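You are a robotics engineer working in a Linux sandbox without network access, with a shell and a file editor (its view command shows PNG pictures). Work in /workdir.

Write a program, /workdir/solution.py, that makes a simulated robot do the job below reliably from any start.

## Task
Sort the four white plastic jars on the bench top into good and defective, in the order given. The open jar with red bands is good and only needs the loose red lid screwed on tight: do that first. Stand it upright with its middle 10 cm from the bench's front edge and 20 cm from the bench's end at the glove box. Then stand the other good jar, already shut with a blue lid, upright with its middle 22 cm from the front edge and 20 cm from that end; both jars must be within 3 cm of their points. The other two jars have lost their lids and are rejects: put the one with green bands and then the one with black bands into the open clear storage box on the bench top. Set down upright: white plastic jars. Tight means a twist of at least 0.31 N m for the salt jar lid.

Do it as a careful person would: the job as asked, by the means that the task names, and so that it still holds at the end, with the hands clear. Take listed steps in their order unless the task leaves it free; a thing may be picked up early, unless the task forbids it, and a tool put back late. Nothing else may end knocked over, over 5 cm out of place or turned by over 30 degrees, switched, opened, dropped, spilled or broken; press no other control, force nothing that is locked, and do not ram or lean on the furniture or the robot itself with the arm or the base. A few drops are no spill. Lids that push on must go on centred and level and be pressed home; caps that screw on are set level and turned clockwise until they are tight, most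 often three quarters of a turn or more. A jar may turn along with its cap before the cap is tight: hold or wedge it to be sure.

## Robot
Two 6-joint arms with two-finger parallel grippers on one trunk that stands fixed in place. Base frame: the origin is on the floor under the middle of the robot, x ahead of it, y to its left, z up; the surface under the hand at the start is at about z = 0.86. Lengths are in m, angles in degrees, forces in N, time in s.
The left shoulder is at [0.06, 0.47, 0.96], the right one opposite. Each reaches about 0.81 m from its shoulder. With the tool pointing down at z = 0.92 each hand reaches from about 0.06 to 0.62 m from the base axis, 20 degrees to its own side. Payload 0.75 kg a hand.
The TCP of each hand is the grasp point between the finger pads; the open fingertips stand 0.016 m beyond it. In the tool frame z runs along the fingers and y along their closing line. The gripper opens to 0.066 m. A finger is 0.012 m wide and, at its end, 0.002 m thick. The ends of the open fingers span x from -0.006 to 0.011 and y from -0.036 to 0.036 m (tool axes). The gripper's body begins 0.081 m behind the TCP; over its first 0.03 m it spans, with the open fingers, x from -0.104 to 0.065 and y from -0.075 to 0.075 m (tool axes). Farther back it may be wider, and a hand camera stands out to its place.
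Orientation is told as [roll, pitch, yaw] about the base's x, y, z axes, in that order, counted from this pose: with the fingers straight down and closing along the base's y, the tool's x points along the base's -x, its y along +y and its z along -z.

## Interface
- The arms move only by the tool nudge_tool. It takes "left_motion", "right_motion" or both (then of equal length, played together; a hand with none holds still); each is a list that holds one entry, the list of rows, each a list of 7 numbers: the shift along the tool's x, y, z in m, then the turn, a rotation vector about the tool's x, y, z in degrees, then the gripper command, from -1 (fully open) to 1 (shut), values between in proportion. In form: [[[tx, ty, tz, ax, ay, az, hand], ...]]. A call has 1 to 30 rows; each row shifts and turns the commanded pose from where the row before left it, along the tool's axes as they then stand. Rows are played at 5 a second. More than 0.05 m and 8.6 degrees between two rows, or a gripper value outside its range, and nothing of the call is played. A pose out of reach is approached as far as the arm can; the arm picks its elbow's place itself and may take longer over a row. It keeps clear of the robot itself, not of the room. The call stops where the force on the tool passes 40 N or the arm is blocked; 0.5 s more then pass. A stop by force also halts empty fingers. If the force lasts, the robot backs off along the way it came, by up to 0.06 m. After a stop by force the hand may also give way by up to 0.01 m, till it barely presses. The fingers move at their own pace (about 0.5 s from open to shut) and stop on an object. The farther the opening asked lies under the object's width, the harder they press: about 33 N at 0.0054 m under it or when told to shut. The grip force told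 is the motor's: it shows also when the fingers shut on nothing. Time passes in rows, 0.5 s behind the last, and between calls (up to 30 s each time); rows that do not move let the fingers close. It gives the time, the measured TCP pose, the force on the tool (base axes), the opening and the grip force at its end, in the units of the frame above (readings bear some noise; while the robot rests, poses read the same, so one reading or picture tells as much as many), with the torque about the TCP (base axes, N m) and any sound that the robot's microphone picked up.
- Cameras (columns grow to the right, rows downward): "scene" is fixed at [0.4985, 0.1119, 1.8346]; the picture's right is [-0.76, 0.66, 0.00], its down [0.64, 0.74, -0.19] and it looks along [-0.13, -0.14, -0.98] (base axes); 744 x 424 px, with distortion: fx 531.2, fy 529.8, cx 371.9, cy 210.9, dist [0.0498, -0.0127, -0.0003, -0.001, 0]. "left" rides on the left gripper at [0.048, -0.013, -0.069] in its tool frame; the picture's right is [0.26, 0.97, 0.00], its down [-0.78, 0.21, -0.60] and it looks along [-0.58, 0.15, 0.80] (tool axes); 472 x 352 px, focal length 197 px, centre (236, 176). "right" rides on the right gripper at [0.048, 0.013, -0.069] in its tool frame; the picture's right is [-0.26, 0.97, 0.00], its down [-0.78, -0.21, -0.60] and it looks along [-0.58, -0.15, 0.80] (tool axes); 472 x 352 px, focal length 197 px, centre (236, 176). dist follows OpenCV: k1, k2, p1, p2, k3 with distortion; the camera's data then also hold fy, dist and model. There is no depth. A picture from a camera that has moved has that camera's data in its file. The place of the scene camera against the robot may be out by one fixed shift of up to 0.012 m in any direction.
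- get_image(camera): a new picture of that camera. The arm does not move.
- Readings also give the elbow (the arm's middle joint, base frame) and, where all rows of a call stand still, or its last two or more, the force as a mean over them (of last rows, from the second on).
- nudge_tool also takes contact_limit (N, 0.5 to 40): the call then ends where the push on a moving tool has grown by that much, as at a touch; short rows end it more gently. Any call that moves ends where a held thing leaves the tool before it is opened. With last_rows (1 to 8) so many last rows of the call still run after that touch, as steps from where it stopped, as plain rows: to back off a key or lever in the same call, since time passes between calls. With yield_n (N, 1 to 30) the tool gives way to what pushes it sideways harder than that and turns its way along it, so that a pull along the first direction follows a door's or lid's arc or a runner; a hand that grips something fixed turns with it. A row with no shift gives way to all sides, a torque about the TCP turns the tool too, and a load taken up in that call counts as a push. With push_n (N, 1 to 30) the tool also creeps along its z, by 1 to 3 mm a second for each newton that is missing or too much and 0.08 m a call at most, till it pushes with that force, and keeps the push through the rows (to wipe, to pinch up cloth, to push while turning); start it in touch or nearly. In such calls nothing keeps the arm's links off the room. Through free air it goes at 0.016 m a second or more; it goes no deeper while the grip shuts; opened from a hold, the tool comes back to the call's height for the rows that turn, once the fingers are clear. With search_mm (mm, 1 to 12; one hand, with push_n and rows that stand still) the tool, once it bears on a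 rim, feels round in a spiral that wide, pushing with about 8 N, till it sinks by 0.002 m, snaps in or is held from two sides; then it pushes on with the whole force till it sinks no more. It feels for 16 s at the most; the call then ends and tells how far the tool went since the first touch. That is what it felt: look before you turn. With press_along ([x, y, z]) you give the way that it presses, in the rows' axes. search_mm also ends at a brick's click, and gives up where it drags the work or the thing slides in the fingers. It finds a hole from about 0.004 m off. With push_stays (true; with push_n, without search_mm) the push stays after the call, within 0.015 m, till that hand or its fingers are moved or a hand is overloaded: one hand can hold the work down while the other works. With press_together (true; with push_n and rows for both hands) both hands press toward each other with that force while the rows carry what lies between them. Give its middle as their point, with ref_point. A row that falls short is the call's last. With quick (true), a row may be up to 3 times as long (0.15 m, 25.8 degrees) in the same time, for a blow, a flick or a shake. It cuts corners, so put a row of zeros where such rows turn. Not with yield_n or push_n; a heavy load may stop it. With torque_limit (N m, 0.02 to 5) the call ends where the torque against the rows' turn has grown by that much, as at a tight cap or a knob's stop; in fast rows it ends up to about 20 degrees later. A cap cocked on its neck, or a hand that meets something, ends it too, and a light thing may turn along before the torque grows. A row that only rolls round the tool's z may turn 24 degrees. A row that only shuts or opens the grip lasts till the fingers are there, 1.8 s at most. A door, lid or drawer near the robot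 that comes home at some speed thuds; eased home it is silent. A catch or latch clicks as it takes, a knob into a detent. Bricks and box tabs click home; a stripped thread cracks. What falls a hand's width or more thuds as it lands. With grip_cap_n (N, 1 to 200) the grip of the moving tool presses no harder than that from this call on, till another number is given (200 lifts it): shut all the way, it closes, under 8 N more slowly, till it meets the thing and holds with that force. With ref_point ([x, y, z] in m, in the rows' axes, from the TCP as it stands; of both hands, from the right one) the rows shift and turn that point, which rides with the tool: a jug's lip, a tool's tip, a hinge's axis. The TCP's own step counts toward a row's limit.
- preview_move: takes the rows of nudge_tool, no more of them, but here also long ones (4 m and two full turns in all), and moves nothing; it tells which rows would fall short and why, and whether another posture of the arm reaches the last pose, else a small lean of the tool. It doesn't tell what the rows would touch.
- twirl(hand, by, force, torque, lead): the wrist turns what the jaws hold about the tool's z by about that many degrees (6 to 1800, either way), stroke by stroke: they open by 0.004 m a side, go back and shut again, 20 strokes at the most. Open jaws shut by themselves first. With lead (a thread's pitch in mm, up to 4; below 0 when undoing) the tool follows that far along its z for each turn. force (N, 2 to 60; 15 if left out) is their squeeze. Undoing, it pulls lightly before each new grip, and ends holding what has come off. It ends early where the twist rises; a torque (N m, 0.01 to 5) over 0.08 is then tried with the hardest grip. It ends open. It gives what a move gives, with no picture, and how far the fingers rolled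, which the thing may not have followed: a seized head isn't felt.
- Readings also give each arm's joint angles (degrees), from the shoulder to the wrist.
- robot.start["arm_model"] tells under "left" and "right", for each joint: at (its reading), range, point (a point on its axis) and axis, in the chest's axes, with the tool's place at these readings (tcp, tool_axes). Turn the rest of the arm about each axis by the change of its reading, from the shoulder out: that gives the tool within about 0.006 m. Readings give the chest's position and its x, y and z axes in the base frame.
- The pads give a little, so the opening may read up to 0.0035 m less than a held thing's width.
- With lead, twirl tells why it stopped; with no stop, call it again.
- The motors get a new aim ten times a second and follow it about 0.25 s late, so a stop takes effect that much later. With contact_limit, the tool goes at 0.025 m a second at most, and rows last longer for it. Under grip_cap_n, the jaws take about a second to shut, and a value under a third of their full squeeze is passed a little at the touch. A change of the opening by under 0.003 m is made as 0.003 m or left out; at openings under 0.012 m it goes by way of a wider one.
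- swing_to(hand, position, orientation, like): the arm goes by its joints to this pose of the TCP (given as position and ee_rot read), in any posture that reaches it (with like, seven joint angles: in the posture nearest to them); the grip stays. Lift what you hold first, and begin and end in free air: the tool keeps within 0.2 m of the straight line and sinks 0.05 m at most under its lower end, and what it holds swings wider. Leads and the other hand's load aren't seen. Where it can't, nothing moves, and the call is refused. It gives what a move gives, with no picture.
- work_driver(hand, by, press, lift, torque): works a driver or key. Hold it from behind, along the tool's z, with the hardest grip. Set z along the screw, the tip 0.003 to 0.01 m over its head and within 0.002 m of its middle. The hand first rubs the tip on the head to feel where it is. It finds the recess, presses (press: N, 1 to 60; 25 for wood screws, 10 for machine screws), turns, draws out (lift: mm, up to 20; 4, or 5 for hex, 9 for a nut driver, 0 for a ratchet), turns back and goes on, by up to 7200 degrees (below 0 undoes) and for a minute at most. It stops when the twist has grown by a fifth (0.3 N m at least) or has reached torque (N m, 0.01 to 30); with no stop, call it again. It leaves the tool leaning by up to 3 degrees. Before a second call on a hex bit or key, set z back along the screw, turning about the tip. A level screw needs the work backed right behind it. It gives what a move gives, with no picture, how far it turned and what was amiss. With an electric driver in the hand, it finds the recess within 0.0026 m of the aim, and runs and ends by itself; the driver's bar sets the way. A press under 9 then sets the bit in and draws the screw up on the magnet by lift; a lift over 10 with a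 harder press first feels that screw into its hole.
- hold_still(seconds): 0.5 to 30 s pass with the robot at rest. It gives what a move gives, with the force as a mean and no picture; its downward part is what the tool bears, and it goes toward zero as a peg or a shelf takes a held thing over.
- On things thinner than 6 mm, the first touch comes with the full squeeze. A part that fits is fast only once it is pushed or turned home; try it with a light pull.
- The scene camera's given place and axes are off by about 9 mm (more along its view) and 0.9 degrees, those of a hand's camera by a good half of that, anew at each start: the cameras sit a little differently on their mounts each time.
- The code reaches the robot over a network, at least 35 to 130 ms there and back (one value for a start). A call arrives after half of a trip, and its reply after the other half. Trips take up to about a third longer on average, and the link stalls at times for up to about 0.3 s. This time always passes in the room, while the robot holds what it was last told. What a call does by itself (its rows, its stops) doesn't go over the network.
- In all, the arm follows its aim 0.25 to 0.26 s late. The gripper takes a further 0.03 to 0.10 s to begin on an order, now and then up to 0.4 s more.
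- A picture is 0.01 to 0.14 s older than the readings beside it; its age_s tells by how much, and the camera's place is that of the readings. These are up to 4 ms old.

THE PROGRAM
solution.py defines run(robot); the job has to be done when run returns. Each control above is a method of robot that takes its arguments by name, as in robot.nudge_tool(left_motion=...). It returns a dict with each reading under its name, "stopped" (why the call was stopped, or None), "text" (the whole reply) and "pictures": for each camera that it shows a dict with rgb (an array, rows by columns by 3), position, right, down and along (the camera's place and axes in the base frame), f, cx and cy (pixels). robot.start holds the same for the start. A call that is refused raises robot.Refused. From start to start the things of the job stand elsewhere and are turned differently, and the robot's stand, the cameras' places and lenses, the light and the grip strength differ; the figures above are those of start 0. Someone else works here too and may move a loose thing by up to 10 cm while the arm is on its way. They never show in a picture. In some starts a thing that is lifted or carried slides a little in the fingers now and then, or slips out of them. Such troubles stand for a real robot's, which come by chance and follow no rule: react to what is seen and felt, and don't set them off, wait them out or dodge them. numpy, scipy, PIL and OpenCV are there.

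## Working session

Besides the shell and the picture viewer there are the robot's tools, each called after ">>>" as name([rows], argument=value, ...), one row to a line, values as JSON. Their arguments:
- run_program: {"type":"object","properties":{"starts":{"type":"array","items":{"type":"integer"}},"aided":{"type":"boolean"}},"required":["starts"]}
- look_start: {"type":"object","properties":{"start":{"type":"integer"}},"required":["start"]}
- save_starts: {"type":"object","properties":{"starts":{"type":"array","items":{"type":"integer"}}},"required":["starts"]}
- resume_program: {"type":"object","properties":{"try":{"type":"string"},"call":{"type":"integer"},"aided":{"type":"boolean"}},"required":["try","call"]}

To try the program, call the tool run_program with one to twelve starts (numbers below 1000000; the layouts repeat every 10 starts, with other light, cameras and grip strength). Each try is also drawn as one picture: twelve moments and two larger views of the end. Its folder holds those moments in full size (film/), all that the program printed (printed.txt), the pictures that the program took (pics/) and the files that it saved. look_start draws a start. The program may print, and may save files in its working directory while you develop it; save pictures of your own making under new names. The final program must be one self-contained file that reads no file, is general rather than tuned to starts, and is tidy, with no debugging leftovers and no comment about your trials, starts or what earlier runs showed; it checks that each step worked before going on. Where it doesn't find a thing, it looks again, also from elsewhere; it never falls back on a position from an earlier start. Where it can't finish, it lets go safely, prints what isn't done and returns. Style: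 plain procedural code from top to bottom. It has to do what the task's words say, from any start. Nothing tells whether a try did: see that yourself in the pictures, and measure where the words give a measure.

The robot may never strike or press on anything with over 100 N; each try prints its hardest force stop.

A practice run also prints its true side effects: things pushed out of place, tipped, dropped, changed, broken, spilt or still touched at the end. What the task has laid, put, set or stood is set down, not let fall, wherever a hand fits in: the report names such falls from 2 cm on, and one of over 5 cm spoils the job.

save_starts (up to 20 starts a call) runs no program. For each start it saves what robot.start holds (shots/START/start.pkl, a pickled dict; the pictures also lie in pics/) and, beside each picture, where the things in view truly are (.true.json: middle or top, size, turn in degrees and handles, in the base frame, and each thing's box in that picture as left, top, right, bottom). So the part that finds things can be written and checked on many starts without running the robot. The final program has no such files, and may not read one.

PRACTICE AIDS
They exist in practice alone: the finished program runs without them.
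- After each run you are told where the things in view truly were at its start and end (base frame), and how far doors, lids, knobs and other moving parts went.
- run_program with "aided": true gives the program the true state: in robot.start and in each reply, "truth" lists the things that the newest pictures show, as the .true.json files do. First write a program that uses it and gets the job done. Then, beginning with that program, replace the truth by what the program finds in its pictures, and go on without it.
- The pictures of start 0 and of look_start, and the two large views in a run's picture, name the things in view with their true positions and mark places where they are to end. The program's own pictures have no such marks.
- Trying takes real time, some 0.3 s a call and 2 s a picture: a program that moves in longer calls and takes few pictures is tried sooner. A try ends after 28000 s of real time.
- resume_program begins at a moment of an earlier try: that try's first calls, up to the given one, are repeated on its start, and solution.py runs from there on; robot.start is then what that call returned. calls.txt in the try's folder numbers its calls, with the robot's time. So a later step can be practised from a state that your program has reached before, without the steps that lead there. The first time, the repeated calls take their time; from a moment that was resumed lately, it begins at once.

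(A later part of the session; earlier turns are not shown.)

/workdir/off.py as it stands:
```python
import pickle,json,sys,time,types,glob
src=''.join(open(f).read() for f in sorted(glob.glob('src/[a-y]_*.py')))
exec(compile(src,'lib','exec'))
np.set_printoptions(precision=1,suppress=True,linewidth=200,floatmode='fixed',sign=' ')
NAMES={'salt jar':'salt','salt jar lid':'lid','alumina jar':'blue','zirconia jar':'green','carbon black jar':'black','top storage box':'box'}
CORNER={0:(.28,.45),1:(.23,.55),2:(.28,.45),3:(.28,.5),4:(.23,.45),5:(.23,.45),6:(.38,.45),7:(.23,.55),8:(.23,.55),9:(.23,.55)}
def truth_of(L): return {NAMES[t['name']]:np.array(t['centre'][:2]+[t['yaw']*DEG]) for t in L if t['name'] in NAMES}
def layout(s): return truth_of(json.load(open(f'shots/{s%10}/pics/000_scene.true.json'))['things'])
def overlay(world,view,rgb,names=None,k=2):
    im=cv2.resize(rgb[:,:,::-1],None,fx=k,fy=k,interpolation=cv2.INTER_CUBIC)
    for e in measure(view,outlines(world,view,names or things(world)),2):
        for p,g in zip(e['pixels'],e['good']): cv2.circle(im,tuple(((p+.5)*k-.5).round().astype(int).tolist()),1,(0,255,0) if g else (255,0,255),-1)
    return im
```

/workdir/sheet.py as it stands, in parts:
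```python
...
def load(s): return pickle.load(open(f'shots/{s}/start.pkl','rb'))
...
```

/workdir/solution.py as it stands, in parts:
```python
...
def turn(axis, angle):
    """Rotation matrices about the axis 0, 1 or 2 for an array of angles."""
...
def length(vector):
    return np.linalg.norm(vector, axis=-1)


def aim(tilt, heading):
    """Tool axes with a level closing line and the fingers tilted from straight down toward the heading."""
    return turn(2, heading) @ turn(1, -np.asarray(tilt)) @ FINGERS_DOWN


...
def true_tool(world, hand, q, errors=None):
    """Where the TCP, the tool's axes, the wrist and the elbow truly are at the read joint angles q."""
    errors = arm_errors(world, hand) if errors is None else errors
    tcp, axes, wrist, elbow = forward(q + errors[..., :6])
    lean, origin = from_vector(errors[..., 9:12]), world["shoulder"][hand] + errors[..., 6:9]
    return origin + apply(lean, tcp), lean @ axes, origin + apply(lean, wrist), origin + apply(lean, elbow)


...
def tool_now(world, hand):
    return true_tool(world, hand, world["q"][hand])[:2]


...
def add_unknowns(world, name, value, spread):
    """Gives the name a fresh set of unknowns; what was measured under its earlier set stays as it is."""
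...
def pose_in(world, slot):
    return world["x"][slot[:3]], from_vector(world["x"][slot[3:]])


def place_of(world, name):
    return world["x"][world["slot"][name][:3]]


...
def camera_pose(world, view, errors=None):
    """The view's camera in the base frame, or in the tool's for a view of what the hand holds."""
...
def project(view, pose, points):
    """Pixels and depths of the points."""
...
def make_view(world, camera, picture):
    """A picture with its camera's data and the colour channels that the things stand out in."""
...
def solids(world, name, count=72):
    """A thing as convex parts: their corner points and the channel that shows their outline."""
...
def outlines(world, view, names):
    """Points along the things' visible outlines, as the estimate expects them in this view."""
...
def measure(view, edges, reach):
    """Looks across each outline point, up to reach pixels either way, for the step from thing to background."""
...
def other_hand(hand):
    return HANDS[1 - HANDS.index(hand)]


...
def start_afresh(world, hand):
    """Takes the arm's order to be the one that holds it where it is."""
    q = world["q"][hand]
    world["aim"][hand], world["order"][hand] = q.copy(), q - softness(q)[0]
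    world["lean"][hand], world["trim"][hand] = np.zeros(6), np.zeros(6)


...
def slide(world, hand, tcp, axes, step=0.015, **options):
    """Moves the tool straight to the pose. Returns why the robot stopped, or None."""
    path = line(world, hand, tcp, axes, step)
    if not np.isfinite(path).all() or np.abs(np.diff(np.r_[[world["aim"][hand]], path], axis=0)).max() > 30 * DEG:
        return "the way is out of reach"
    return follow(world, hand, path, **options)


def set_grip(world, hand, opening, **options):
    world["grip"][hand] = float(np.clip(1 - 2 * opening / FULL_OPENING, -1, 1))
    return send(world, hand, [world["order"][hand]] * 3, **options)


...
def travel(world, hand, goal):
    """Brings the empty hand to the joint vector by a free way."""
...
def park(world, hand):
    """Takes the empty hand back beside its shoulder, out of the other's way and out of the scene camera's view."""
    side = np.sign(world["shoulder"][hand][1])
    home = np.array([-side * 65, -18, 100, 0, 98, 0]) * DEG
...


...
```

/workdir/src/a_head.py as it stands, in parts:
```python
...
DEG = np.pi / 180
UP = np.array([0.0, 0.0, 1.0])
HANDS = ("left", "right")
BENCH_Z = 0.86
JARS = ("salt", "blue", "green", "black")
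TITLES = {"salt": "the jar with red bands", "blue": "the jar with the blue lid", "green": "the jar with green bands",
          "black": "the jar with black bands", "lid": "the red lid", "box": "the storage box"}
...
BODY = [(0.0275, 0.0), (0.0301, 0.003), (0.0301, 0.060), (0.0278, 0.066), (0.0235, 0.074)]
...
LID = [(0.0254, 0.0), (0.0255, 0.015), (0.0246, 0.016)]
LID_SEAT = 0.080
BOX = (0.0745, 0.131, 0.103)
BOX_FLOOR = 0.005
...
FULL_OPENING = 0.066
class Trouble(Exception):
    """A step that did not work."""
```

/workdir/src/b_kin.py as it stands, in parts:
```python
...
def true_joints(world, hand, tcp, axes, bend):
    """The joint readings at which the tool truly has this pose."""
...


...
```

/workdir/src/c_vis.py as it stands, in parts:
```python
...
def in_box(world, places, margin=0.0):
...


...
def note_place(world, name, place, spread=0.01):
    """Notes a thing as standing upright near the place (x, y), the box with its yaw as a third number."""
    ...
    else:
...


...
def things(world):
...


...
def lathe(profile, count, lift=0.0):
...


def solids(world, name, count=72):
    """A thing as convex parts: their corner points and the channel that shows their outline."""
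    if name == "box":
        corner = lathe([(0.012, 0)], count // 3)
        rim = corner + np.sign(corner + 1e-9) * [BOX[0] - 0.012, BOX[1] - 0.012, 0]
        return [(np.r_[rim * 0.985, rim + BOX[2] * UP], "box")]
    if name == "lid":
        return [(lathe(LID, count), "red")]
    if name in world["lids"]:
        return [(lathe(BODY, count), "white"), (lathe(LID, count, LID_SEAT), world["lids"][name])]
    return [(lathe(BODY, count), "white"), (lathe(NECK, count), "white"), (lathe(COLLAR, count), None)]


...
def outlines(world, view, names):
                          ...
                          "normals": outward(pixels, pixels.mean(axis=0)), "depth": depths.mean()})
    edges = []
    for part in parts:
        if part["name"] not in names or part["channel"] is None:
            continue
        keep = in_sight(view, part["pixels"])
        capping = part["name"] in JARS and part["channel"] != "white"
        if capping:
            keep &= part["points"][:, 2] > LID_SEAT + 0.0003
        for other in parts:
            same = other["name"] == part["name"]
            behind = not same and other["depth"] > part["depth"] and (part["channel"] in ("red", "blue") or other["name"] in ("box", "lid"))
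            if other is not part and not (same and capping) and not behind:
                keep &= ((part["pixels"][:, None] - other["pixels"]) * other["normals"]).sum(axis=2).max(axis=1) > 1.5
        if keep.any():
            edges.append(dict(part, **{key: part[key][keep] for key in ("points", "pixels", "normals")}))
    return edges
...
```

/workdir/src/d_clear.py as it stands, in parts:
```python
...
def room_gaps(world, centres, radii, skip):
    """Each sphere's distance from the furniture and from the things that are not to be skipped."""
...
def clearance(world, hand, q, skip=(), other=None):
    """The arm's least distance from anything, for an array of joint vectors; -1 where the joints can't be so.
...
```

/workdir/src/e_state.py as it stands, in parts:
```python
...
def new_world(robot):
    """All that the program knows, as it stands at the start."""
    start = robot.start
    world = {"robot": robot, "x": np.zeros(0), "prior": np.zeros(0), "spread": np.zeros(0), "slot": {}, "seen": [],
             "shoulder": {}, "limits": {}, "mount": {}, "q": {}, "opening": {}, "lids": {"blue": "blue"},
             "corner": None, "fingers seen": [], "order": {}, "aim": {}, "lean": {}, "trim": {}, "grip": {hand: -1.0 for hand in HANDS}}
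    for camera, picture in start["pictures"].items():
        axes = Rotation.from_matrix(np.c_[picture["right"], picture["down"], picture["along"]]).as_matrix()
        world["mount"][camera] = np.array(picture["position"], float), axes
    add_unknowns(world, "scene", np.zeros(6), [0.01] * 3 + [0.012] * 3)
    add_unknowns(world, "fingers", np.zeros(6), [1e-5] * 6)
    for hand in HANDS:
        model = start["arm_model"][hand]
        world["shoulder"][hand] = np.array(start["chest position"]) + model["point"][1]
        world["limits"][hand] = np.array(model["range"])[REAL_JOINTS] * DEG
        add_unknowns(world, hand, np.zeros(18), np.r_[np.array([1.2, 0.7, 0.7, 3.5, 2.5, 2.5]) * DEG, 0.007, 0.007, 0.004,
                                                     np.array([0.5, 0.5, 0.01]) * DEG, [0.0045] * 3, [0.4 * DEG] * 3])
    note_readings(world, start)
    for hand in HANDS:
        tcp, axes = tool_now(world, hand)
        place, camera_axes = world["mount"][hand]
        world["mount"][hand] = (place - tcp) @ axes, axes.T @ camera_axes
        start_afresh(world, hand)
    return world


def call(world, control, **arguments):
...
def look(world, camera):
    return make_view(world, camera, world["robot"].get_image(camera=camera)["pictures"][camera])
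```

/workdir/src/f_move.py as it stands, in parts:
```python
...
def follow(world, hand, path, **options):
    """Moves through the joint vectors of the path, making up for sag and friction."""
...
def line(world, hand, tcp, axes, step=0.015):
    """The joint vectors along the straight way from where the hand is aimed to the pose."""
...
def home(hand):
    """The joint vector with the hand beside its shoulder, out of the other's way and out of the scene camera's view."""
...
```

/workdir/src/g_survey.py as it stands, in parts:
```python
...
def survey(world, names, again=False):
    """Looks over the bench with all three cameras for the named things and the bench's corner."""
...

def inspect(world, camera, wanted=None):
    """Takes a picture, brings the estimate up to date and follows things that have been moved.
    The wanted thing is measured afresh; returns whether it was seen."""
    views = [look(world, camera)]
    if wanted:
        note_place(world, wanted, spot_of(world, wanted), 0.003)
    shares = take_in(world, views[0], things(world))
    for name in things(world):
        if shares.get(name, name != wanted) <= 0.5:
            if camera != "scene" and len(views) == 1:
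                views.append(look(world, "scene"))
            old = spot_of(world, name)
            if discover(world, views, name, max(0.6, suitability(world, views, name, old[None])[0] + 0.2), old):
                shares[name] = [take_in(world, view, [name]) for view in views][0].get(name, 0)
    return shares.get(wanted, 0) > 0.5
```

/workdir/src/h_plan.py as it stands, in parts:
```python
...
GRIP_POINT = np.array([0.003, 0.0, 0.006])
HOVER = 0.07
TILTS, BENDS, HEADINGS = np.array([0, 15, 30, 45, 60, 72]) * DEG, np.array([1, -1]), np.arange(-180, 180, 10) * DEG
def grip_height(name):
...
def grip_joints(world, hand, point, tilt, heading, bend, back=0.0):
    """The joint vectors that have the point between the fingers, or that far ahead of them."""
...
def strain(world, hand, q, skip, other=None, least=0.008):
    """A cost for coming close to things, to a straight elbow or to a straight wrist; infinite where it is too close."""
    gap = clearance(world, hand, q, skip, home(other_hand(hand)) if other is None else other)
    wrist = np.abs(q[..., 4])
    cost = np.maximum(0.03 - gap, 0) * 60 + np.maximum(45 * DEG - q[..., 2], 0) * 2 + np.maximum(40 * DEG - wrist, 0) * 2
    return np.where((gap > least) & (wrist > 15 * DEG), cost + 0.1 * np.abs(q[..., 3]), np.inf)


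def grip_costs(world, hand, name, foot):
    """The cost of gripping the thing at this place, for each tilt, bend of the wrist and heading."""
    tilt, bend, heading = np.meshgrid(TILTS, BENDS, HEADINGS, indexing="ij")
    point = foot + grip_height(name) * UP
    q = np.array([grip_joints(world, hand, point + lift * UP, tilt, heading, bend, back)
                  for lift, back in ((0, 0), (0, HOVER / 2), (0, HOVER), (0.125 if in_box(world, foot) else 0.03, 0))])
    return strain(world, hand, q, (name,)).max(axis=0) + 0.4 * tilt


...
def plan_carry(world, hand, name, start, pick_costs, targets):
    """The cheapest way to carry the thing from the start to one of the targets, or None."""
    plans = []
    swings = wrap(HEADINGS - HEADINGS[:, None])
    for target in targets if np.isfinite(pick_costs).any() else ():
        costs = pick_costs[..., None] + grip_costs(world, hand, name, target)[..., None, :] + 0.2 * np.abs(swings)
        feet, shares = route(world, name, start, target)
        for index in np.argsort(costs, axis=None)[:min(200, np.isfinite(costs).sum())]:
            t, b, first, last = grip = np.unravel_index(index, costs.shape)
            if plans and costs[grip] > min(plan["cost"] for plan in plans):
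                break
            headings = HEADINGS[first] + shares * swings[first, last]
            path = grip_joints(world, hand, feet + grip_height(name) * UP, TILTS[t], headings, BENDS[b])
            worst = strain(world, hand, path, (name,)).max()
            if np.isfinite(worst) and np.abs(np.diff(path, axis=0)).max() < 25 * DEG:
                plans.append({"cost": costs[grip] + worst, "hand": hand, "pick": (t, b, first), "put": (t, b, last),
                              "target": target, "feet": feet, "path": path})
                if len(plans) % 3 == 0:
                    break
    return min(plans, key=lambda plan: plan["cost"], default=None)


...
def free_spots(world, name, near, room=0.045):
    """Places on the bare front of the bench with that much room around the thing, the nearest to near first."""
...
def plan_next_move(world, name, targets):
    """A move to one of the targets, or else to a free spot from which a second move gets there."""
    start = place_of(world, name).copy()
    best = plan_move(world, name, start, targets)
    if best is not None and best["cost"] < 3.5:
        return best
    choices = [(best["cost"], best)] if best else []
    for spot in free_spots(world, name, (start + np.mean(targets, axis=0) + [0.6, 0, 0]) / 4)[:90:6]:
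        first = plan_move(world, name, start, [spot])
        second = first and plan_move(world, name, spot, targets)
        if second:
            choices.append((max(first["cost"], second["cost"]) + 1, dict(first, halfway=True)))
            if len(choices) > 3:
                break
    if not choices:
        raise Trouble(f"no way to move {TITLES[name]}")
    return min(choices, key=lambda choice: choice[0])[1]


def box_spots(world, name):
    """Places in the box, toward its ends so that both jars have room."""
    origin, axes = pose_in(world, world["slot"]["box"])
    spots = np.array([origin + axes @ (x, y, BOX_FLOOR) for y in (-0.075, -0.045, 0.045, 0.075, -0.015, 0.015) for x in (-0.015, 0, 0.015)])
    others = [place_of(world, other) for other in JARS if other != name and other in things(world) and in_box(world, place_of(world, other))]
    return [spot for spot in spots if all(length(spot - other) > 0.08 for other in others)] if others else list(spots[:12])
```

```bash
cd /workdir && cat > src/i_handle.py <<'E'
# ---------------------------------------------------------------- picking up and putting down

def move_to(world, hand, tcp, axes, within, step=0.012):
    stopped = slide(world, hand, tcp, axes, step)
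    if stopped:
        raise Trouble(f"the {hand} hand was stopped: {stopped}")
    settle(world, hand, within)


def reach_for(world, hand, name, height, tilt, heading, bend):
    """Brings the open fingers round the thing at that height, looking at it twice on the way."""
    planned, axes = place_of(world, name).copy(), aim(tilt, heading)
    travel(world, hand, grip_joints(world, hand, planned + height * UP, tilt, heading, bend, HOVER))
    for back in (0.04, 0.0):
        if not inspect(world, hand, name):
            raise Lost(name)
        if length(place_of(world, name) - planned) > 0.012:
            raise Trouble(f"{TITLES[name]} has been moved")
        move_to(world, hand, place_of(world, name) + height * UP - axes @ (GRIP_POINT + back * UP), axes, 0.0012)


def pick_up(world, hand, name, tilt, heading, bend):
    park(world, other_hand(hand))
    reach_for(world, hand, name, grip_height(name), tilt, heading, bend)
    set_grip(world, hand, 0)
    if not 0.038 < world["opening"][hand] < 0.056:
        raise Trouble(f"the fingers did not close on {TITLES[name]}")
    tcp, axes = tool_now(world, hand)
    frame = aim(tilt, 0) @ aim(tilt, heading).T @ axes
    foot = frame @ axes.T @ (place_of(world, name) - tcp)
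    add_unknowns(world, "held", [foot[0], 0, foot[2], 0, 0, 0], [1e-3] * 6)
    del world["slot"][name]
    world["held"] = {"name": name, "hand": hand, "frame": frame, "width": world["opening"][hand]}


def held_pose(world):
    """The foot and the axes of the held thing."""
    tcp, axes = tool_now(world, world["held"]["hand"])
    foot, lean = pose_in(world, world["slot"]["held"])
    level = axes @ world["held"]["frame"].T
    return tcp + level @ foot, level @ lean


def hold_at(world, target, heading, within):
    """Moves the held thing straight to where it is upright with its foot at the target."""
    foot, lean = pose_in(world, world["slot"]["held"])
    level = turn(2, heading) @ lean.T
    move_to(world, world["held"]["hand"], target - level @ foot, level @ world["held"]["frame"], within)


E
python3 - <<'E'
s=open('src/a_head.py').read()
s=s.replace('''    """A step that did not work."""
''','''    """A step that did not work."""


class Lost(Trouble):
    """The named thing is not where it was thought to be."""
''')
open('src/a_head.py','w').write(s)
s=open('src/e_state.py').read()
s=s.replace('"corner": None,','"corner": None, "held": None,')
open('src/e_state.py','w').write(s)
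s=open('src/h_plan.py').read()
s=s.replace("cost + 0.1 * np.abs(q[..., 3])","cost + 0.1 * np.abs(q[..., 3]) + 0.05 * np.abs(q[..., 5])")
open('src/h_plan.py','w').write(s)
s=open('src/g_survey.py').read()
s=s.replace('''def inspect(''','''def see_held(world, view):
    """Measures how the held thing sits in the fingers, if the view is that hand's, and marks the pixels that it covers."""
    held = world["held"]
    if view["camera"] == held["hand"]:
        add_unknowns(world, "held", world["x"][world["slot"]["held"]], [0.003, 0.0007, 0.004, 1.5 * DEG, 5 * DEG, 1e-5])
        held["seen"] = take_in(world, dict(view, frame=held["frame"]), [held["name"]]).get(held["name"], 0)
    foot, axes = held_pose(world)
    corners = np.concatenate([points for points, _ in solids(world, held["name"], 24)])
    pixels = project(view, camera_pose(world, view), foot + 1.05 * corners @ axes.T)[0]
    cv2.fillConvexPoly(view["hidden"], cv2.convexHull(np.clip(pixels, -2000, 2000).astype(np.int32)), 1)


def inspect(''')
open('src/g_survey.py','w').write(s)
s=open('src/e_state.py').read()
s=s.replace('''    return make_view(world, camera, world["robot"].get_image(camera=camera)["pictures"][camera])
''','''    view = make_view(world, camera, world["robot"].get_image(camera=camera)["pictures"][camera])
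    if world["held"]:
        see_held(world, view)
    return view
''')
open('src/e_state.py','w').write(s)
E
cat > dbg.py <<'E'

# ---- dev only
import pickle,time
np.set_printoptions(precision=1,suppress=True,linewidth=200,floatmode='fixed',sign=' ')
NAMES={'salt jar':'salt','salt jar lid':'lid','alumina jar':'blue','zirconia jar':'green','carbon black jar':'black','top storage box':'box'}
LOG=open('dbg.txt','w'); TRUTH={}; SHOTS=[]
def say(*a): print(*a,file=LOG,flush=True)
def look(world,camera):
    r=world['robot'].get_image(camera=camera); p=r['pictures'][camera]
    for t in r.get('truth') or []:
        if t['name'] in NAMES: TRUTH[NAMES[t['name']]]=t
    view=make_view(world,camera,p); view['rgb']=p['rgb']
    if world['held']:
        see_held(world,view)
        if camera==world['held']['hand']: say('   held',world['held']['name'],'%.2f'%world['held']['seen'],world['x'][world['slot']['held']]*([1e3]*3+[1/DEG]*3),'open %.1f'%(world['opening'][camera]*1e3))
    return view
_take_in=take_in
def take_in(world,view,names):
    rgb=view.pop('rgb'); sh=_take_in(world,view,names); view['rgb']=rgb
    if world['corner'] is not None and names!=['fingers']:
        im=cv2.resize(rgb[:,:,::-1],None,fx=1.5,fy=1.5,interpolation=cv2.INTER_CUBIC)
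        for e in measure(view,outlines(world,view,names),2):
            for p,g in zip(e['pixels'],e['good']): cv2.circle(im,tuple(((p+.5)*1.5-.5).round().astype(int).tolist()),1,(0,255,0) if g else (255,0,255),-1)
        SHOTS.append(1); cv2.imwrite('v%03d.jpg'%len(SHOTS),im); say('  v%03d'%len(SHOTS),'%.1fs'%world['reply']['clock'],view['camera'],'held' if 'frame' in view else '',{k:round(float(x),2) for k,x in sh.items()})
    return sh
_settle=settle
def settle(world,hand,within=0.001,tries=8):
    def err(): return (true_tool(world,hand,world['q'][hand])[0]-true_tool(world,hand,world['aim'][hand])[0])*1e3
    e0=err(); t0=world['reply']['clock']; m=_settle(world,hand,within,tries); say('  settle',hand,e0,'->',err(),'%.1fs'%(world['reply']['clock']-t0),(world['q'][hand]-world['aim'][hand])/DEG); return m
def state(world,tag):
    r=world['reply']; out=[tag,'%.1fs'%r['clock'],r.get('stopped')]
    for h in HANDS:
        if np.abs(world['q'][h]-home(h)).max()>6*DEG: out+=[h[0],tool_now(world,h)[0]*1e3,'q6 %.0f'%(world['q'][h][5]/DEG),'F',np.array(r[h+'_force']),'T',np.array(r[h+'_ft_torque'])*100,'o %.1f g %.0f'%(r[h+'_opening']*1e3,r[h+'_grasp_force'])]
    say(*out)
def truth(world,*names):
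    r=world['robot'].get_image(camera='scene')
    for t in r.get('truth') or []:
        if t['name'] in NAMES: TRUTH[NAMES[t['name']]]=t
    say('    TRUE',[(n,TRUTH[n]['centre'],TRUTH[n]['yaw'],TRUTH[n]['tilt']) for n in names if n in TRUTH])
def dump(world,name):
    w=dict(world); w.pop('robot'); w['reply']={a:b for a,b in w['reply'].items() if a not in('truth','pictures')}; pickle.dump(w,open(name,'wb'))
E
cat > exp.py <<'E'
def run(robot):
    world=new_world(robot); survey(world,JARS+('lid','box')); h='left'; hd=-50*DEG
    pick_up(world,h,'lid',0,hd,1); state(world,'picked'); truth(world,'lid','salt')
    foot=held_pose(world)[0]; hold_at(world,foot+.03*UP,hd,.003); inspect(world,h)
    jar=place_of(world,'salt').copy()
    hold_at(world,foot+.108*UP,hd,.003)
    hold_at(world,jar+.108*UP-.075*turn(2,hd)[:,0],hd,.003); say(inspect(world,h,'salt')); jar=place_of(world,'salt').copy()
    hold_at(world,jar+.108*UP,hd,.002); inspect(world,h)
    hold_at(world,jar+.098*UP,hd,.0007); state(world,'over'); truth(world,'lid','salt'); dump(world,'over.pkl')
    for z in (.094,.091,.088,.085,.082,.079):
        f,lean=pose_in(world,world['slot']['held']); level=turn(2,hd)@lean.T
        slide(world,h,jar+z*UP-level@f,level@world['held']['frame']); state(world,'z%.3f'%z); say('   foot',(held_pose(world)[0]-jar)*1e3); truth(world,'lid','salt')
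    inspect(world,h)
    for k in range(10):
        r=call(world,'nudge_tool',left_motion=[[[0,0,0.00003,0,0,4,1]]*4] ,torque_limit=0.45); state(world,'turn'); truth(world,'lid','salt')
        if r['stopped']: say(r['text']); break
    start_afresh(world,h); set_grip(world,h,.066); truth(world,'lid','salt')
    r=call(world,'twirl',hand=h,by=360,force=15,torque=0.45,lead=3); say(r['text']); state(world,'twirl'); truth(world,'lid','salt')
E
cat > build.sh <<'E'
cd /workdir; cat src/*.py $@ > solution.py; python3 -c "import ast;ast.parse(open('solution.py').read())"
E
bash build.sh dbg.py exp.py
```

```text
(no output)
```

>>> run_program(starts=[9], aided=true)

```text
start 9: the program ran to its end; ended at 149 s after 93 calls; force stops 0; side effects: none; picture: runs/009_start9/film.png
truly, at the start (base frame, m): salt jar middle [0.344, 0.125, 0.906], turned 82.0 degrees; front strip of the bench top [0.37, -0.5, 0.86], turned -90.0 degrees; alumina jar middle [0.522, 0.091, 0.906], turned -101.0 degrees; zirconia jar middle [0.519, -0.036, 0.906], turned 43.0 degrees; top storage box middle [0.367, -0.199, 0.911], turned -80.0 degrees; carbon black jar middle [0.35, -0.029, 0.906], turned -8.0 degrees; salt jar lid middle [0.29, 0.044, 0.868], turned -90.0 degrees; alumina jar lid middle [0.522, 0.091, 0.948], turned -101.0 degrees; airlock door clamp middle [0.643, 0.195, 1.1], turned to -0.0 degrees (shut 0.0, open 90.0); sponge middle [0.56, 0.224, 0.876]; argon refill valve middle [0.633, 0.347, 1.025], turned to -0.0 degrees (shut 0.0, open 90.0); marker pen middle [0.55, 0.384, 0.869], turned -82.0 degrees; box lamp button middle [0.657, 0.347, 0.925], slid to -0.0 (shut 0.0, open 0.002)
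truly, at the end (base frame, m): salt jar middle [0.343, 0.113, 0.906], turned -48.0 degrees; front strip of the bench top [0.37, -0.5, 0.86], turned -90.0 degrees; alumina jar middle [0.522, 0.091, 0.906], turned -101.0 degrees; zirconia jar middle [0.519, -0.036, 0.906], turned 43.0 degrees; top storage box middle [0.367, -0.199, 0.911], turned -80.0 degrees; carbon black jar middle [0.35, -0.029, 0.906], turned -8.0 degrees; salt jar lid middle [0.343, 0.113, 0.95], turned 32.0 degrees; alumina jar lid middle [0.522, 0.091, 0.948], turned -101.0 degrees; sponge middle [0.56, 0.224, 0.876]; marker pen middle [0.55, 0.384, 0.869], turned -82.0 degrees; argon refill valve middle [0.633, 0.347, 1.025], turned to -0.0 degrees (shut 0.0, open 90.0); box lamp button middle [0.657, 0.347, 0.925], slid to -0.0 (shut 0.0, open 0.002)
truly, parts that move: airlock door clamp turns from 0 (shut) to 90 (open) degrees: -0 at the start, -0 to -0 on the way, -0 at the end; argon refill valve turns from 0 (shut) to 90 (open) degrees: -0 at the start, -0 to -0 on the way, -0 at the end; box lamp button slides from 0 (shut) to 2 (open) mm: -0 at the start, -0 to -0 on the way, -0 at the end; vacuum valve turns from 0 (shut) to 90 (open) degrees: -0 at the start, -0 to -0 on the way, -0 at the end; vacuum pump button slides from 0 (shut) to 2 (open) mm: -0 at the start, -0 to -0 on the way, -0 at the end; balance tare button slides from 0 (shut) to 2 (open) mm: -0 at the start, -0 to -0 on the way, -0 at the end
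```

```bash
cd /workdir && d=$(ls -d runs/* | tail -1); echo $d; cat $d/dbg.txt
```

```text
runs/009_start9
  v001 35.8s right  {'black': 0.84}
  v002 35.8s right  {'black': 0.88}
  v003 35.8s right  {'black': 0.84}
  v004 35.8s right  {'black': 0.91}
  v005 35.8s left  {}
  v006 35.8s left  {}
  v007 35.8s left  {'black': 0.92}
  v008 35.8s left  {}
  v009 35.8s left  {'black': 0.86}
  v010 35.8s scene  {'black': 0.57}
  v011 35.8s right  {'box': 0.94}
  v012 35.8s right  {'box': 0.69}
  v013 35.8s right  {'box': 0.98}
  v014 35.8s right  {'box': 0.95}
  v015 35.8s left  {}
  v016 35.8s left  {'box': 1.0}
  v017 35.8s left  {}
  v018 35.8s left  {'box': 1.0}
  v019 35.8s left  {'box': 0.92}
  v020 35.8s scene  {'box': 0.87}
  v021 44.6s left  {'salt': 0.81, 'green': 0.83, 'black': 0.65, 'lid': 1.0}
  settle left [ 1.0 -1.1  1.5] -> [-0.1  0.2 -0.6] 2.1s [-0.0  0.1 -0.0  0.1  0.1 -0.3]
  v022 48.4s left  {'salt': 0.81, 'green': 0.91, 'black': 0.59, 'lid': 1.0}
  settle left [-1.0  2.0 -3.3] -> [ 0.3 -0.1 -0.6] 2.1s [-0.0  0.2 -0.2  0.1  0.1 -0.4]
picked 54.0s None l [ 293.1   40.6  880.0] q6 -12 F [ 1.6 -2.8  0.2] T [11.0 -7.0 -2.0] o 49.6 g 33
    TRUE [('lid', [0.29, 0.043, 0.869], -90.0, 0), ('salt', [0.344, 0.125, 0.906], 82.0, 0)]
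  settle left [-1.2  0.7 -5.9] -> [-0.4 -1.0  1.4] 1.1s [-0.0 -0.0 -0.2 -0.1  0.2 -0.2]
  v023 56.4s left held {'lid': 0.98}
   held lid 0.98 [ -3.5   0.1 -19.3   0.3  -0.7  -0.0] open 49.6
  v024 56.4s left  {'salt': 0.75, 'green': 1.0, 'black': 0.57}
  settle left [-0.7 -1.8  2.1] -> [-0.7 -1.8  2.1] 0.0s [-0.2 -0.1 -0.2 -0.0 -0.1 -0.1]
  settle left [-1.7 -0.5 -0.2] -> [-1.7 -0.5 -0.2] 0.0s [-0.2 -0.2  0.3 -0.2 -0.3  0.1]
  v025 61.9s left held {'lid': 0.94}
   held lid 0.94 [ -3.4   0.2 -19.5   1.3  -1.8  -0.0] open 49.6
  v026 61.9s left  {'salt': 0.95, 'blue': 0.92, 'green': 0.93, 'box': 0.74}
True
  settle left [ 0.0 -0.6 -0.2] -> [ 0.0 -0.6 -0.2] 0.0s [-0.0 -0.3  0.4 -0.1 -0.7  0.2]
  v027 64.3s left held {'lid': 0.87}
   held lid 0.87 [ -3.3   0.2 -19.4   0.5  -0.6   0.0] open 49.6
  v028 64.3s left  {'salt': 0.96, 'blue': 0.9, 'green': 0.95, 'box': 0.5}
  settle left [-0.1 -0.3 -0.1] -> [-0.1 -0.3 -0.1] 0.0s [ 0.1  0.0 -0.0 -0.2 -0.0  0.1]
over 66.0s None l [ 346.8  122.1  977.3] q6 -1 F [ 11.6 -14.2   1.4] T [17.0 23.0 -1.0] o 49.6 g 32
    TRUE [('lid', [0.344, 0.125, 0.967], -90.0, 1), ('salt', [0.344, 0.125, 0.906], 82.0, 0)]
z0.094 67.0s None l [ 347.3  121.5  976.8] q6 -1 F [ 0.4  0.4  2.1] T [ 7.0  2.0 -1.0] o 49.6 g 34
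   foot [ 0.6 -1.0 97.4]
    TRUE [('lid', [0.344, 0.124, 0.966], -90.0, 0), ('salt', [0.344, 0.125, 0.906], 82.0, 0)]
z0.091 68.0s None l [ 346.5  122.4  970.8] q6 -1 F [ 1.1 -1.2  5.5] T [ 20.0  29.0   1.0] o 49.6 g 33
   foot [-0.3 -0.0 91.4]
    TRUE [('lid', [0.343, 0.125, 0.96], -90.0, 1), ('salt', [0.344, 0.125, 0.907], 82.0, 0)]
z0.088 68.9s None l [ 346.2  123.1  967.6] q6 -1 F [ 1.6 -2.1  6.1] T [20.0 31.0 -2.0] o 49.6 g 33
   foot [-0.7  0.7 88.2]
    TRUE [('lid', [0.343, 0.125, 0.957], -90.0, 1), ('salt', [0.344, 0.125, 0.907], 82.0, 0)]
z0.085 69.9s None l [ 346.3  122.7  964.5] q6 -1 F [ 1.5 -0.9  5.6] T [26.0 26.0 -2.0] o 49.6 g 33
   foot [-0.5  0.3 85.1]
    TRUE [('lid', [0.343, 0.125, 0.953], -90.0, 1), ('salt', [0.342, 0.125, 0.908], 82.0, 1)]
z0.082 70.8s None l [ 346.5  122.9  962.7] q6 -1 F [ 5.3 -8.4 13.9] T [ 35.0  28.0   1.0] o 49.6 g 33
   foot [-0.4  0.5 83.3]
    TRUE [('lid', [0.343, 0.125, 0.952], -90.0, 1), ('salt', [0.342, 0.125, 0.907], 82.0, 1)]
z0.079 71.8s None l [ 346.3  123.1  962.5] q6 -1 F [ 6.6 -6.5 17.3] T [ 56.0  37.0   4.0] o 49.6 g 33
   foot [-0.5  0.6 83.1]
    TRUE [('lid', [0.343, 0.125, 0.952], -90.0, 0), ('salt', [0.342, 0.126, 0.907], 82.0, 0)]
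  v029 71.8s left held {'lid': 0.79}
   held lid 0.79 [ -4.6  -0.5 -18.3   3.8  -2.3   0.0] open 49.6
  v030 71.8s left  {'salt': 0.16, 'blue': 0.84, 'green': 0.9}
turn 74.1s None l [ 346.6  122.9  962.4] q6 15 F [ 2.1 -2.7 13.9] T [ 62.0  16.0   4.0] o 49.6 g 33
    TRUE [('lid', [0.344, 0.126, 0.951], -106.0, 0), ('salt', [0.344, 0.126, 0.907], 78.0, 0)]
turn 75.7s None l [ 346.5  122.9  962.3] q6 31 F [-0.3  0.6 10.9] T [ 36.0  11.0  10.0] o 49.6 g 33
    TRUE [('lid', [0.345, 0.126, 0.951], -122.0, 0), ('salt', [0.345, 0.126, 0.907], 75.0, 0)]
turn 77.3s None l [ 346.5  122.9  962.2] q6 47 F [-5.6  6.8  7.0] T [ 25.0   7.0  12.0] o 49.6 g 32
    TRUE [('lid', [0.346, 0.126, 0.951], -138.0, 0), ('salt', [0.346, 0.126, 0.907], 72.0, 0)]
turn 78.9s None l [ 347.8  123.5  961.9] q6 63 F [-1.9  3.7  8.0] T [ 29.0  17.0  14.0] o 49.6 g 33
    TRUE [('lid', [0.348, 0.126, 0.951], -154.0, 0), ('salt', [0.348, 0.126, 0.907], 59.0, 0)]
turn 80.5s None l [ 348.1  123.0  961.8] q6 78 F [-3.9  7.2  3.3] T [-29.0  -9.0   4.0] o 49.6 g 33
    TRUE [('lid', [0.35, 0.125, 0.951], -169.0, 0), ('salt', [0.35, 0.125, 0.907], 50.0, 0)]
turn 82.0s None l [ 347.7  122.9  961.9] q6 95 F [ 1.0 -0.7 10.0] T [-6.0 18.0 13.0] o 49.6 g 33
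    TRUE [('lid', [0.35, 0.124, 0.951], 174.0, 0), ('salt', [0.35, 0.124, 0.907], 44.0, 0)]
turn 83.6s None l [ 347.3  122.2  961.6] q6 110 F [-5.1  8.6  3.9] T [-39.0  -7.0   8.0] o 49.6 g 33
    TRUE [('lid', [0.35, 0.123, 0.951], 159.0, 0), ('salt', [0.35, 0.123, 0.907], 36.0, 0)]
turn 85.1s None l [ 347.1  122.0  961.5] q6 126 F [-2.2  3.4  5.1] T [-26.0  -4.0  12.0] o 49.6 g 33
    TRUE [('lid', [0.35, 0.122, 0.951], 142.0, 0), ('salt', [0.35, 0.122, 0.907], 29.0, 0)]
turn 86.7s None l [ 347.0  121.9  961.4] q6 142 F [-2.9  4.1  6.0] T [-31.0  -9.0   7.0] o 49.6 g 32
    TRUE [('lid', [0.35, 0.12, 0.951], 126.0, 0), ('salt', [0.35, 0.121, 0.906], 21.0, 0)]
turn 88.3s None l [ 347.1  121.9  961.3] q6 159 F [-0.5  2.5  7.3] T [ 17.0  16.0   9.0] o 49.6 g 33
    TRUE [('lid', [0.349, 0.12, 0.95], 110.0, 0), ('salt', [0.349, 0.12, 0.907], 14.0, 0)]
    TRUE [('lid', [0.35, 0.12, 0.95], 110.0, 0), ('salt', [0.35, 0.12, 0.906], 14.0, 0)]
clock: 148.4
left_position: [0.3453, 0.112, 0.9986]
left_ee_rot: [0.0, 1.9, -152.8]
left_force: [-6.8, 9.2, -5.5]
left_ft_torque: [-0.27, -0.17, -0.01]
left_opening: 0.066
left_grasp_force: 0.1
left_joint angles: [52.3, 19.8, 0.0, 74.7, -2.0, 85.1, -100.4]
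left_elbow: [0.1558, 0.345, 1.2219]
right_position: [0.1705, -0.233, 1.1075]
right_ee_rot: [0.0, -0.3, 65.1]
right_force: [-0.3, 1.1, -0.2]
right_ft_torque: [0.03, 0.0, 0.01]
right_opening: 0.066
right_grasp_force: 0.1
right_joint angles: [65.0, -18.1, 0.0, 99.7, 0.0, 98.1, -0.1]
right_elbow: [0.045, -0.5032, 1.264]
chest position: [0.0001, 0.0, 0.9601]
chest axes: [[1.0, 0.0, 0.0], [0.0, 1.0, 0.0], [0.0, 0.0, 1.0]]
stopped: the force on the tool changed by as much as was asked; the commanded pose is now the measured one
fingers rolled: 79.0
strokes: 3
twirl 148.4s the force on the tool changed by as much as was asked; the commanded pose is now the measured one l [ 347.4  120.1  998.7] q6 100 F [-6.8  9.2 -5.5] T [-27.0 -17.0  -1.0] o 66.0 g 0
    TRUE [('lid', [0.343, 0.113, 0.95], 32.0, 0), ('salt', [0.343, 0.113, 0.906], -48.0, 0)]
```

```bash
cd /workdir
python3 - <<'E'
s=open('src/a_head.py').read()
s=s.replace("LID_SEAT = 0.080\n","LID_LOOSE, LID_SHUT = 0.084, 0.080\n")
open('src/a_head.py','w').write(s)
s=open('src/c_vis.py').read()
s=s.replace('''        return [(lathe(BODY, count), "white"), (lathe(LID, count, LID_SEAT), world["lids"][name])]''','''        return [(lathe(BODY, count), "white"), (lathe(LID, count, world["lids"][name]), "red" if name == "salt" else name)]''')
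s=s.replace('''> LID_SEAT + 0.0003''','''> world["lids"][part["name"]] + 0.0003''')
open('src/c_vis.py','w').write(s)
s=open('src/e_state.py').read()
s=s.replace('"lids": {"blue": "blue"}','"lids": {"blue": LID_SHUT}')
open('src/e_state.py','w').write(s)
s=open('src/h_plan.py').read()
s=s.replace('''    return strain(world, hand, q, (name,)).max(axis=0) + 0.4 * tilt''','''    skip = (name, "salt") if foot[2] > BENCH_Z + 0.05 else (name,)
    return strain(world, hand, q, skip).max(axis=0) + (1.5 if name == "lid" else 0.4) * tilt''')
s=s.replace("worst = strain(world, hand, path, (name,)).max()","worst = strain(world, hand, path[shares < 1], (name,)).max()")
s=s.replace('''"target": target, "feet": feet, "path": path})''','''"target": target, "path": path[:np.argmax(shares == 1) + 1]})''')
a=s.index('def box_spots')
s=s[:a]+'''def targets_for(world, name, goal):
    """Where the thing's foot may go. The goal is "mouth" for the salt jar's, "box", or a place on the bench."""
    if not isinstance(goal, str):
        return [goal] if room_gaps(world, goal + 0.008 * UP, 0.03, (name,)) > 0.004 else []
    if goal == "mouth":
        return [place_of(world, "salt") + LID_LOOSE * UP]
    origin, axes = pose_in(world, world["slot"]["box"])
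    others = [place_of(world, other) for other in JARS if other != name and other in things(world) and in_box(world, place_of(world, other))]
    spots = [origin + axes @ (x, y, BOX_FLOOR) for y in (-0.075, -0.045, 0.045, 0.075) + (-0.015, 0.015) * bool(others) for x in (-0.015, 0, 0.015)]
    return [spot for spot in spots if all(length(spot - other) > 0.08 for other in others)]


'''
s=s.replace('''    start = place_of(world, name).copy()
    best =''','''    if not targets:
        raise Trouble(f"there is no room for {TITLES[name]} where it is to go")
    start = place_of(world, name)
    best =''')
open('src/h_plan.py','w').write(s)
s=open('src/i_handle.py').read()
s=s.replace('''def reach_for(world, hand, name, height, tilt, heading, bend):
    """Brings the open fingers round the thing at that height, looking at it twice on the way."""
    planned, axes = place_of(world, name).copy(), aim(tilt, heading)
    travel(world, hand, grip_joints(world, hand, planned + height * UP, tilt, heading, bend, HOVER))
    for back in (0.04, 0.0):
''','''def reach_for(world, hand, name, offset, tilt, heading, bend, stages=(HOVER, 0.04, 0.0)):
    """Brings the open fingers round the point at that offset from the thing's foot, looking at the thing before each stage."""
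    planned, axes = place_of(world, name), aim(tilt, heading)
    travel(world, hand, grip_joints(world, hand, planned + offset, tilt, heading, bend, stages[0]))
    for back in stages[1:]:
''').replace("place_of(world, name) + height * UP - axes","place_of(world, name) + offset - axes").replace("name, grip_height(name), tilt","name, grip_height(name) * UP, tilt")
s=s.replace('''def pick_up(world, hand, name, tilt, heading, bend):
    park(world, other_hand(hand))
''','''def back_off(world, hand):
    """Opens the hand and draws it back along its fingers, as far as the arm allows."""
    set_grip(world, hand, FULL_OPENING)
    tcp, axes = tool_now(world, hand)
    for back in (HOVER, 0.05, 0.03):
        if np.isfinite(line(world, hand, tcp - back * axes[:, 2], axes)).all():
            slide(world, hand, tcp - back * axes[:, 2] + 0.003 * UP, axes)
            return


def pick_up(world, name, hand, grip):
    tilt, bend, heading = TILTS[grip[0]], BENDS[grip[1]], HEADINGS[grip[2]]
    park(world, other_hand(hand))
''')
s=s.replace('''"frame": frame, "width": world["opening"][hand]}
''','''"frame": frame, "grip": grip}
    hold_at(world, held_pose(world)[0] + 0.022 * UP, 0.003)
''')
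s=s.replace("def hold_at(world, target, heading, within):","def hold_at(world, target, within):").replace("level = turn(2, heading) @ lean.T",'level = turn(2, HEADINGS[world["held"]["grip"][2]]) @ lean.T')
s+='''def carry(world, goal):
    """Carries the held thing to over its goal, and on if the goal has been moved meanwhile. Returns the target for its foot."""
    name, hand = world["held"]["name"], world["held"]["hand"]
    for leg in range(4):
        inspect(world, "scene")
        wanted = "salt" if leg and isinstance(goal, str) and goal == "mouth" else None
        if not inspect(world, hand, wanted) and wanted:
            raise Lost(wanted)
        foot, targets = held_pose(world)[0], targets_for(world, name, goal)
        below = [target for target in targets if length((target - foot)[:2]) < 0.014]
        if leg and below:
            return min(below, key=lambda target: length(target - foot))
        costs = np.full((len(TILTS), len(BENDS), len(HEADINGS)), np.inf)
        costs[world["held"]["grip"]] = 0
        plan = plan_carry(world, hand, name, foot, costs, targets)
        if plan is None:
            break
        stopped = follow(world, hand, plan["path"][1:])
        if stopped:
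            raise Trouble(f"the {hand} hand was stopped: {stopped}")
        world["held"]["grip"] = plan["put"]
        hold_at(world, np.r_[plan["target"][:2], held_pose(world)[0][2]], 0.004)
    raise Trouble(f"no way to carry {TITLES[name]}")


def put_down(world, goal):
    """Sets the held thing down at its goal, lets go, and looks whether it stands there."""
    name, hand = world["held"]["name"], world["held"]["hand"]
    target = carry(world, goal)
    capping = target[2] > BENCH_Z + 0.05
    hold_at(world, target + 0.015 * UP, 0.002)
    inspect(world, hand)
    if capping:
        hold_at(world, target + 0.013 * UP, 0.0008)
    hold_at(world, target - 0.001 * UP, 0.003)
    foot = held_pose(world)[0]
    if foot[2] > target[2] + 0.004:
        raise Trouble(f"{TITLES[name]} does not go all the way down")
    world["held"] = None
    if capping:
        name, world["lids"]["salt"] = "salt", LID_LOOSE
    note_place(world, name, foot)
    back_off(world, hand)
    if not inspect(world, hand, name):
        raise Lost(name)


def bring(world, name, goal):
    """Takes the thing to its goal, by way of a free spot if no hand reaches both places."""
    for _ in range(3):
        plan = plan_next_move(world, name, targets_for(world, name, goal))
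        pick_up(world, name, plan["hand"], plan["pick"])
        put_down(world, plan["target"] if "halfway" in plan else goal)
        if "halfway" not in plan:
            return
    raise Trouble(f"no way to move {TITLES[name]}")


'''
open('src/i_handle.py','w').write(s)
E
cat > src/j_cap.py <<'E'
# ---------------------------------------------------------------- screwing the lid on

BODY_GRIP, LID_GRIP = 0.054, LID_LOOSE + 0.0135
ROLLS = np.arange(-170, 171, 10) * DEG


def plan_tightening(world, site):
    """The cheapest way for one hand to hold the jar at the site from the side while the other turns its lid from above, or None."""
    plans = []
    tilt, bend, heading = (grid.ravel() for grid in np.meshgrid(np.array([74, 78]) * DEG, BENDS, HEADINGS))
    for holder in HANDS:
        capper = other_hand(holder)
        above = np.array([true_joints(world, capper, site + (LID_GRIP + GRIP_POINT[2] + lift) * UP, aim(0, 0), 1) for lift in (0, 0.05)])
        rolled = np.repeat(above[:, None], len(ROLLS), axis=1)
        rolled[..., 5] = ROLLS
        if not np.isfinite(strain(world, capper, rolled, ("salt", "lid"))).any(axis=1).all():
            continue
        holds = np.array([grip_joints(world, holder, site + BODY_GRIP * UP, tilt, heading, bend, back) for back in (0, HOVER / 2, HOVER)])
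        costs = strain(world, holder, holds, ("salt", "lid"), least=0.007).max(axis=0)
        for k in np.argsort(costs)[:min(8, np.isfinite(costs).sum())]:
            turning = strain(world, capper, rolled, ("salt", "lid"), holds[0, k], least=0.004).max(axis=0)
            runs = np.split(np.arange(len(ROLLS)), np.flatnonzero(np.isinf(turning)))
            run = max((run[np.isfinite(turning[run])] for run in runs), key=len)
            if len(run) >= 7:
                plans.append({"cost": costs[k] + turning[run].min() + 10 / len(run), "holder": holder, "hold": (tilt[k], heading[k], bend[k]),
                              "rolls": ROLLS[run[[0, -1]]], "above": above[0]})
    return min(plans, key=lambda plan: plan["cost"], default=None)


E
cat > t8.py <<'E'
exec(open('off.py').read())
def show(p): return 'none' if p is None else '%s cost %.2f hold %s rolls %s q3 %.0f gap %.0f q %s'%(p['holder'],p['cost'],np.array(p['hold'])/[DEG,DEG,1],p['rolls']/DEG,p['above'][2]/DEG,clearance(w,p['holder'],[qh(p)],('salt','lid'),False)[0]*1e3,qh(p)/DEG)
qh=lambda p: grip_joints(w,p['holder'],site+BODY_GRIP*UP,*p['hold'])
for s in map(int,sys.argv[1:]):
    w=pickle.load(open(f'tmp/w{s}.pkl','rb')); w['lids']={'blue':LID_SHUT}; site=place_of(w,'salt'); t0=time.time()
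    print(s,site*1e3,show(plan_tightening(w,site)),'%.2fs'%(time.time()-t0))
    R=[(plan_tightening(w,x),x) for x in free_spots(w,'salt',site)[:150]]; R=sorted([r for r in R if r[0]],key=lambda r:r[0]['cost'])
    for p,site in R[:2]: print('    ',len(R),site*1e3,show(p))
E
python3 t8.py 0 1 2 3 4 15 6 7 8 9
```

```text
0 [ 407.2  102.0  860.0] right cost 2.67 hold [78.0 30.0 -1.0] rolls [-170.0  170.0] q3 62 gap 8 q [ 71.4  47.2  76.1  66.1 -41.2 -52.8] 0.05s
     43 [ 409.1  120.9  860.0] right cost 2.64 hold [78.0 30.0 -1.0] rolls [-170.0  170.0] q3 67 gap 8 q [ 71.9  50.5  69.3  70.2 -40.5 -57.9]
     43 [ 428.9  100.8  860.0] right cost 2.65 hold [78.0 20.0 -1.0] rolls [-170.0  170.0] q3 55 gap 8 q [ 71.8  53.1  64.2  79.1 -48.6 -63.9]
1 [ 316.1   94.7  860.0] right cost 3.08 hold [74.0 40.0 -1.0] rolls [-150.0  -40.0] q3 79 gap 14 q [ 77.6  35.2  95.8  62.8 -43.2 -42.2] 0.05s
     72 [ 410.0  108.0  860.0] right cost 2.68 hold [78.0 30.0 -1.0] rolls [-170.0  170.0] q3 61 gap 7 q [ 70.7  45.7  78.1  68.7 -45.2 -50.3]
     72 [ 350.0  168.0  860.0] right cost 2.69 hold [78.0 40.0 -1.0] rolls [-170.0  170.0] q3 89 gap 7 q [ 75.9  49.0  71.4  68.2 -40.3 -53.0]
2 [ 376.3    6.9  860.0] none 0.00s
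     59 [ 359.0   58.6  860.0] right cost 3.11 hold [74.0 30.0 -1.0] rolls [-140.0  -30.0] q3 61 gap 13 q [ 73.7  37.4  91.8  68.3 -43.7 -48.9]
     59 [ 379.0   58.2  860.0] right cost 3.12 hold [74.0 30.0 -1.0] rolls [-140.0  -30.0] q3 56 gap 13 q [ 71.3  38.3  90.1  67.1 -41.7 -49.1]
3 [ 390.5  127.6  860.0] right cost 2.62 hold [78.0 30.0 -1.0] rolls [-170.0  170.0] q3 74 gap 9 q [ 74.0  48.6  73.2  70.8 -44.5 -57.8] 0.04s
     37 [ 427.0  118.8  860.0] right cost 2.55 hold [78.0 30.0 -1.0] rolls [-170.0  170.0] q3 62 gap 9 q [ 69.9  49.2  71.8  68.2 -40.9 -57.1]
     37 [ 407.2  138.9  860.0] right cost 2.56 hold [78.0 30.0 -1.0] rolls [-170.0  170.0] q3 73 gap 9 q [ 72.7  51.6  67.0  73.0 -42.5 -61.7]
4 [ 346.9   48.4  860.0] right cost 2.96 hold [74.0 30.0 -1.0] rolls [  40.0  150.0] q3 60 gap 17 q [ 74.1  34.0  97.9  69.2 -45.1 -46.0] 0.05s
     86 [ 408.0  124.0  860.0] right cost 2.48 hold [78.0 30.0 -1.0] rolls [-170.0  170.0] q3 68 gap 11 q [ 70.2  49.7  69.8  73.7 -40.6 -58.4]
     86 [ 388.0  144.0  860.0] right cost 2.50 hold [78.0 30.0 -1.0] rolls [-170.0  170.0] q3 77 gap 11 q [ 72.9  52.2  64.6  78.4 -42.2 -63.0]
15 [ 396.0  101.0  860.0] right cost 2.88 hold [74.0 30.0 -1.0] rolls [-130.0  -20.0] q3 64 gap 17 q [ 69.7  42.4  81.7  75.3 -39.9 -51.9] 0.05s
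     69 [ 414.0  132.0  860.0] right cost 2.51 hold [78.0 30.0 -1.0] rolls [-170.0  170.0] q3 68 gap 10 q [ 69.2  49.7  70.2  74.4 -40.5 -54.0]
     69 [ 434.0  112.0  860.0] right cost 2.52 hold [78.0 20.0 -1.0] rolls [-170.0  170.0] q3 56 gap 10 q [ 69.1  52.2  65.1  83.6 -48.4 -60.2]
6 [460.8 -27.4 860.0] none 0.00s
     17 [ 436.0  150.0  860.0] right cost 2.81 hold [78.0 90.0 -1.0] rolls [-170.0  170.0] q3 66 gap 7 q [ 47.2  58.4  52.4 -83.7 -40.9  69.5]
     17 [ 456.0  150.0  860.0] right cost 2.86 hold [78.0 90.0 -1.0] rolls [-170.0  170.0] q3 60 gap 7 q [ 45.7  62.4  44.2 -88.8 -42.1  75.8]
7 [ 430.1  188.4  860.0] right cost 2.70 hold [ 78.0  30.0   1.0] rolls [-170.0  170.0] q3 76 gap 14 q [ 69.6  65.5  37.1 -84.2  39.2  91.8] 0.04s
     29 [ 287.5  169.5  860.0] right cost 2.32 hold [78.0 40.0 -1.0] rolls [-170.0  170.0] q3 100 gap 14 q [ 80.7  46.5  75.5  73.8 -42.5 -58.9]
     29 [ 287.7  189.5  860.0] right cost 2.35 hold [78.0 40.0 -1.0] rolls [-170.0  170.0] q3 104 gap 14 q [ 81.1  50.2  68.1  78.0 -41.7 -64.3]
8 [ 424.7  195.7  860.0] right cost 2.96 hold [78.0 40.0 -1.0] rolls [-170.0  170.0] q3 82 gap 10 q [ 69.7  61.3  47.5  80.3 -30.4 -75.2] 0.04s
     36 [ 296.0  190.0  860.0] right cost 2.55 hold [78.0 40.0 -1.0] rolls [-170.0  170.0] q3 105 gap 10 q [ 82.4  52.2  65.8  75.5 -43.6 -63.3]
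     36 [ 296.0  170.0  860.0] right cost 2.56 hold [78.0 40.0 -1.0] rolls [-170.0  170.0] q3 101 gap 10 q [ 82.1  48.4  73.5  71.3 -44.4 -57.7]
9 [ 344.3  125.1  860.0] right cost 2.40 hold [78.0 30.0 -1.0] rolls [-170.0  170.0] q3 84 gap 13 q [ 76.7  45.8  78.3  77.2 -49.1 -57.2] 0.05s
     58 [ 288.5  166.5  860.0] right cost 2.37 hold [78.0 40.0 -1.0] rolls [-170.0  170.0] q3 101 gap 13 q [ 81.0  46.9  76.1  73.7 -44.1 -56.8]
     58 [ 408.7  147.6  860.0] right cost 2.37 hold [78.0 30.0 -1.0] rolls [-170.0  170.0] q3 76 gap 13 q [ 70.6  53.1  63.6  80.1 -42.1 -65.7]
```

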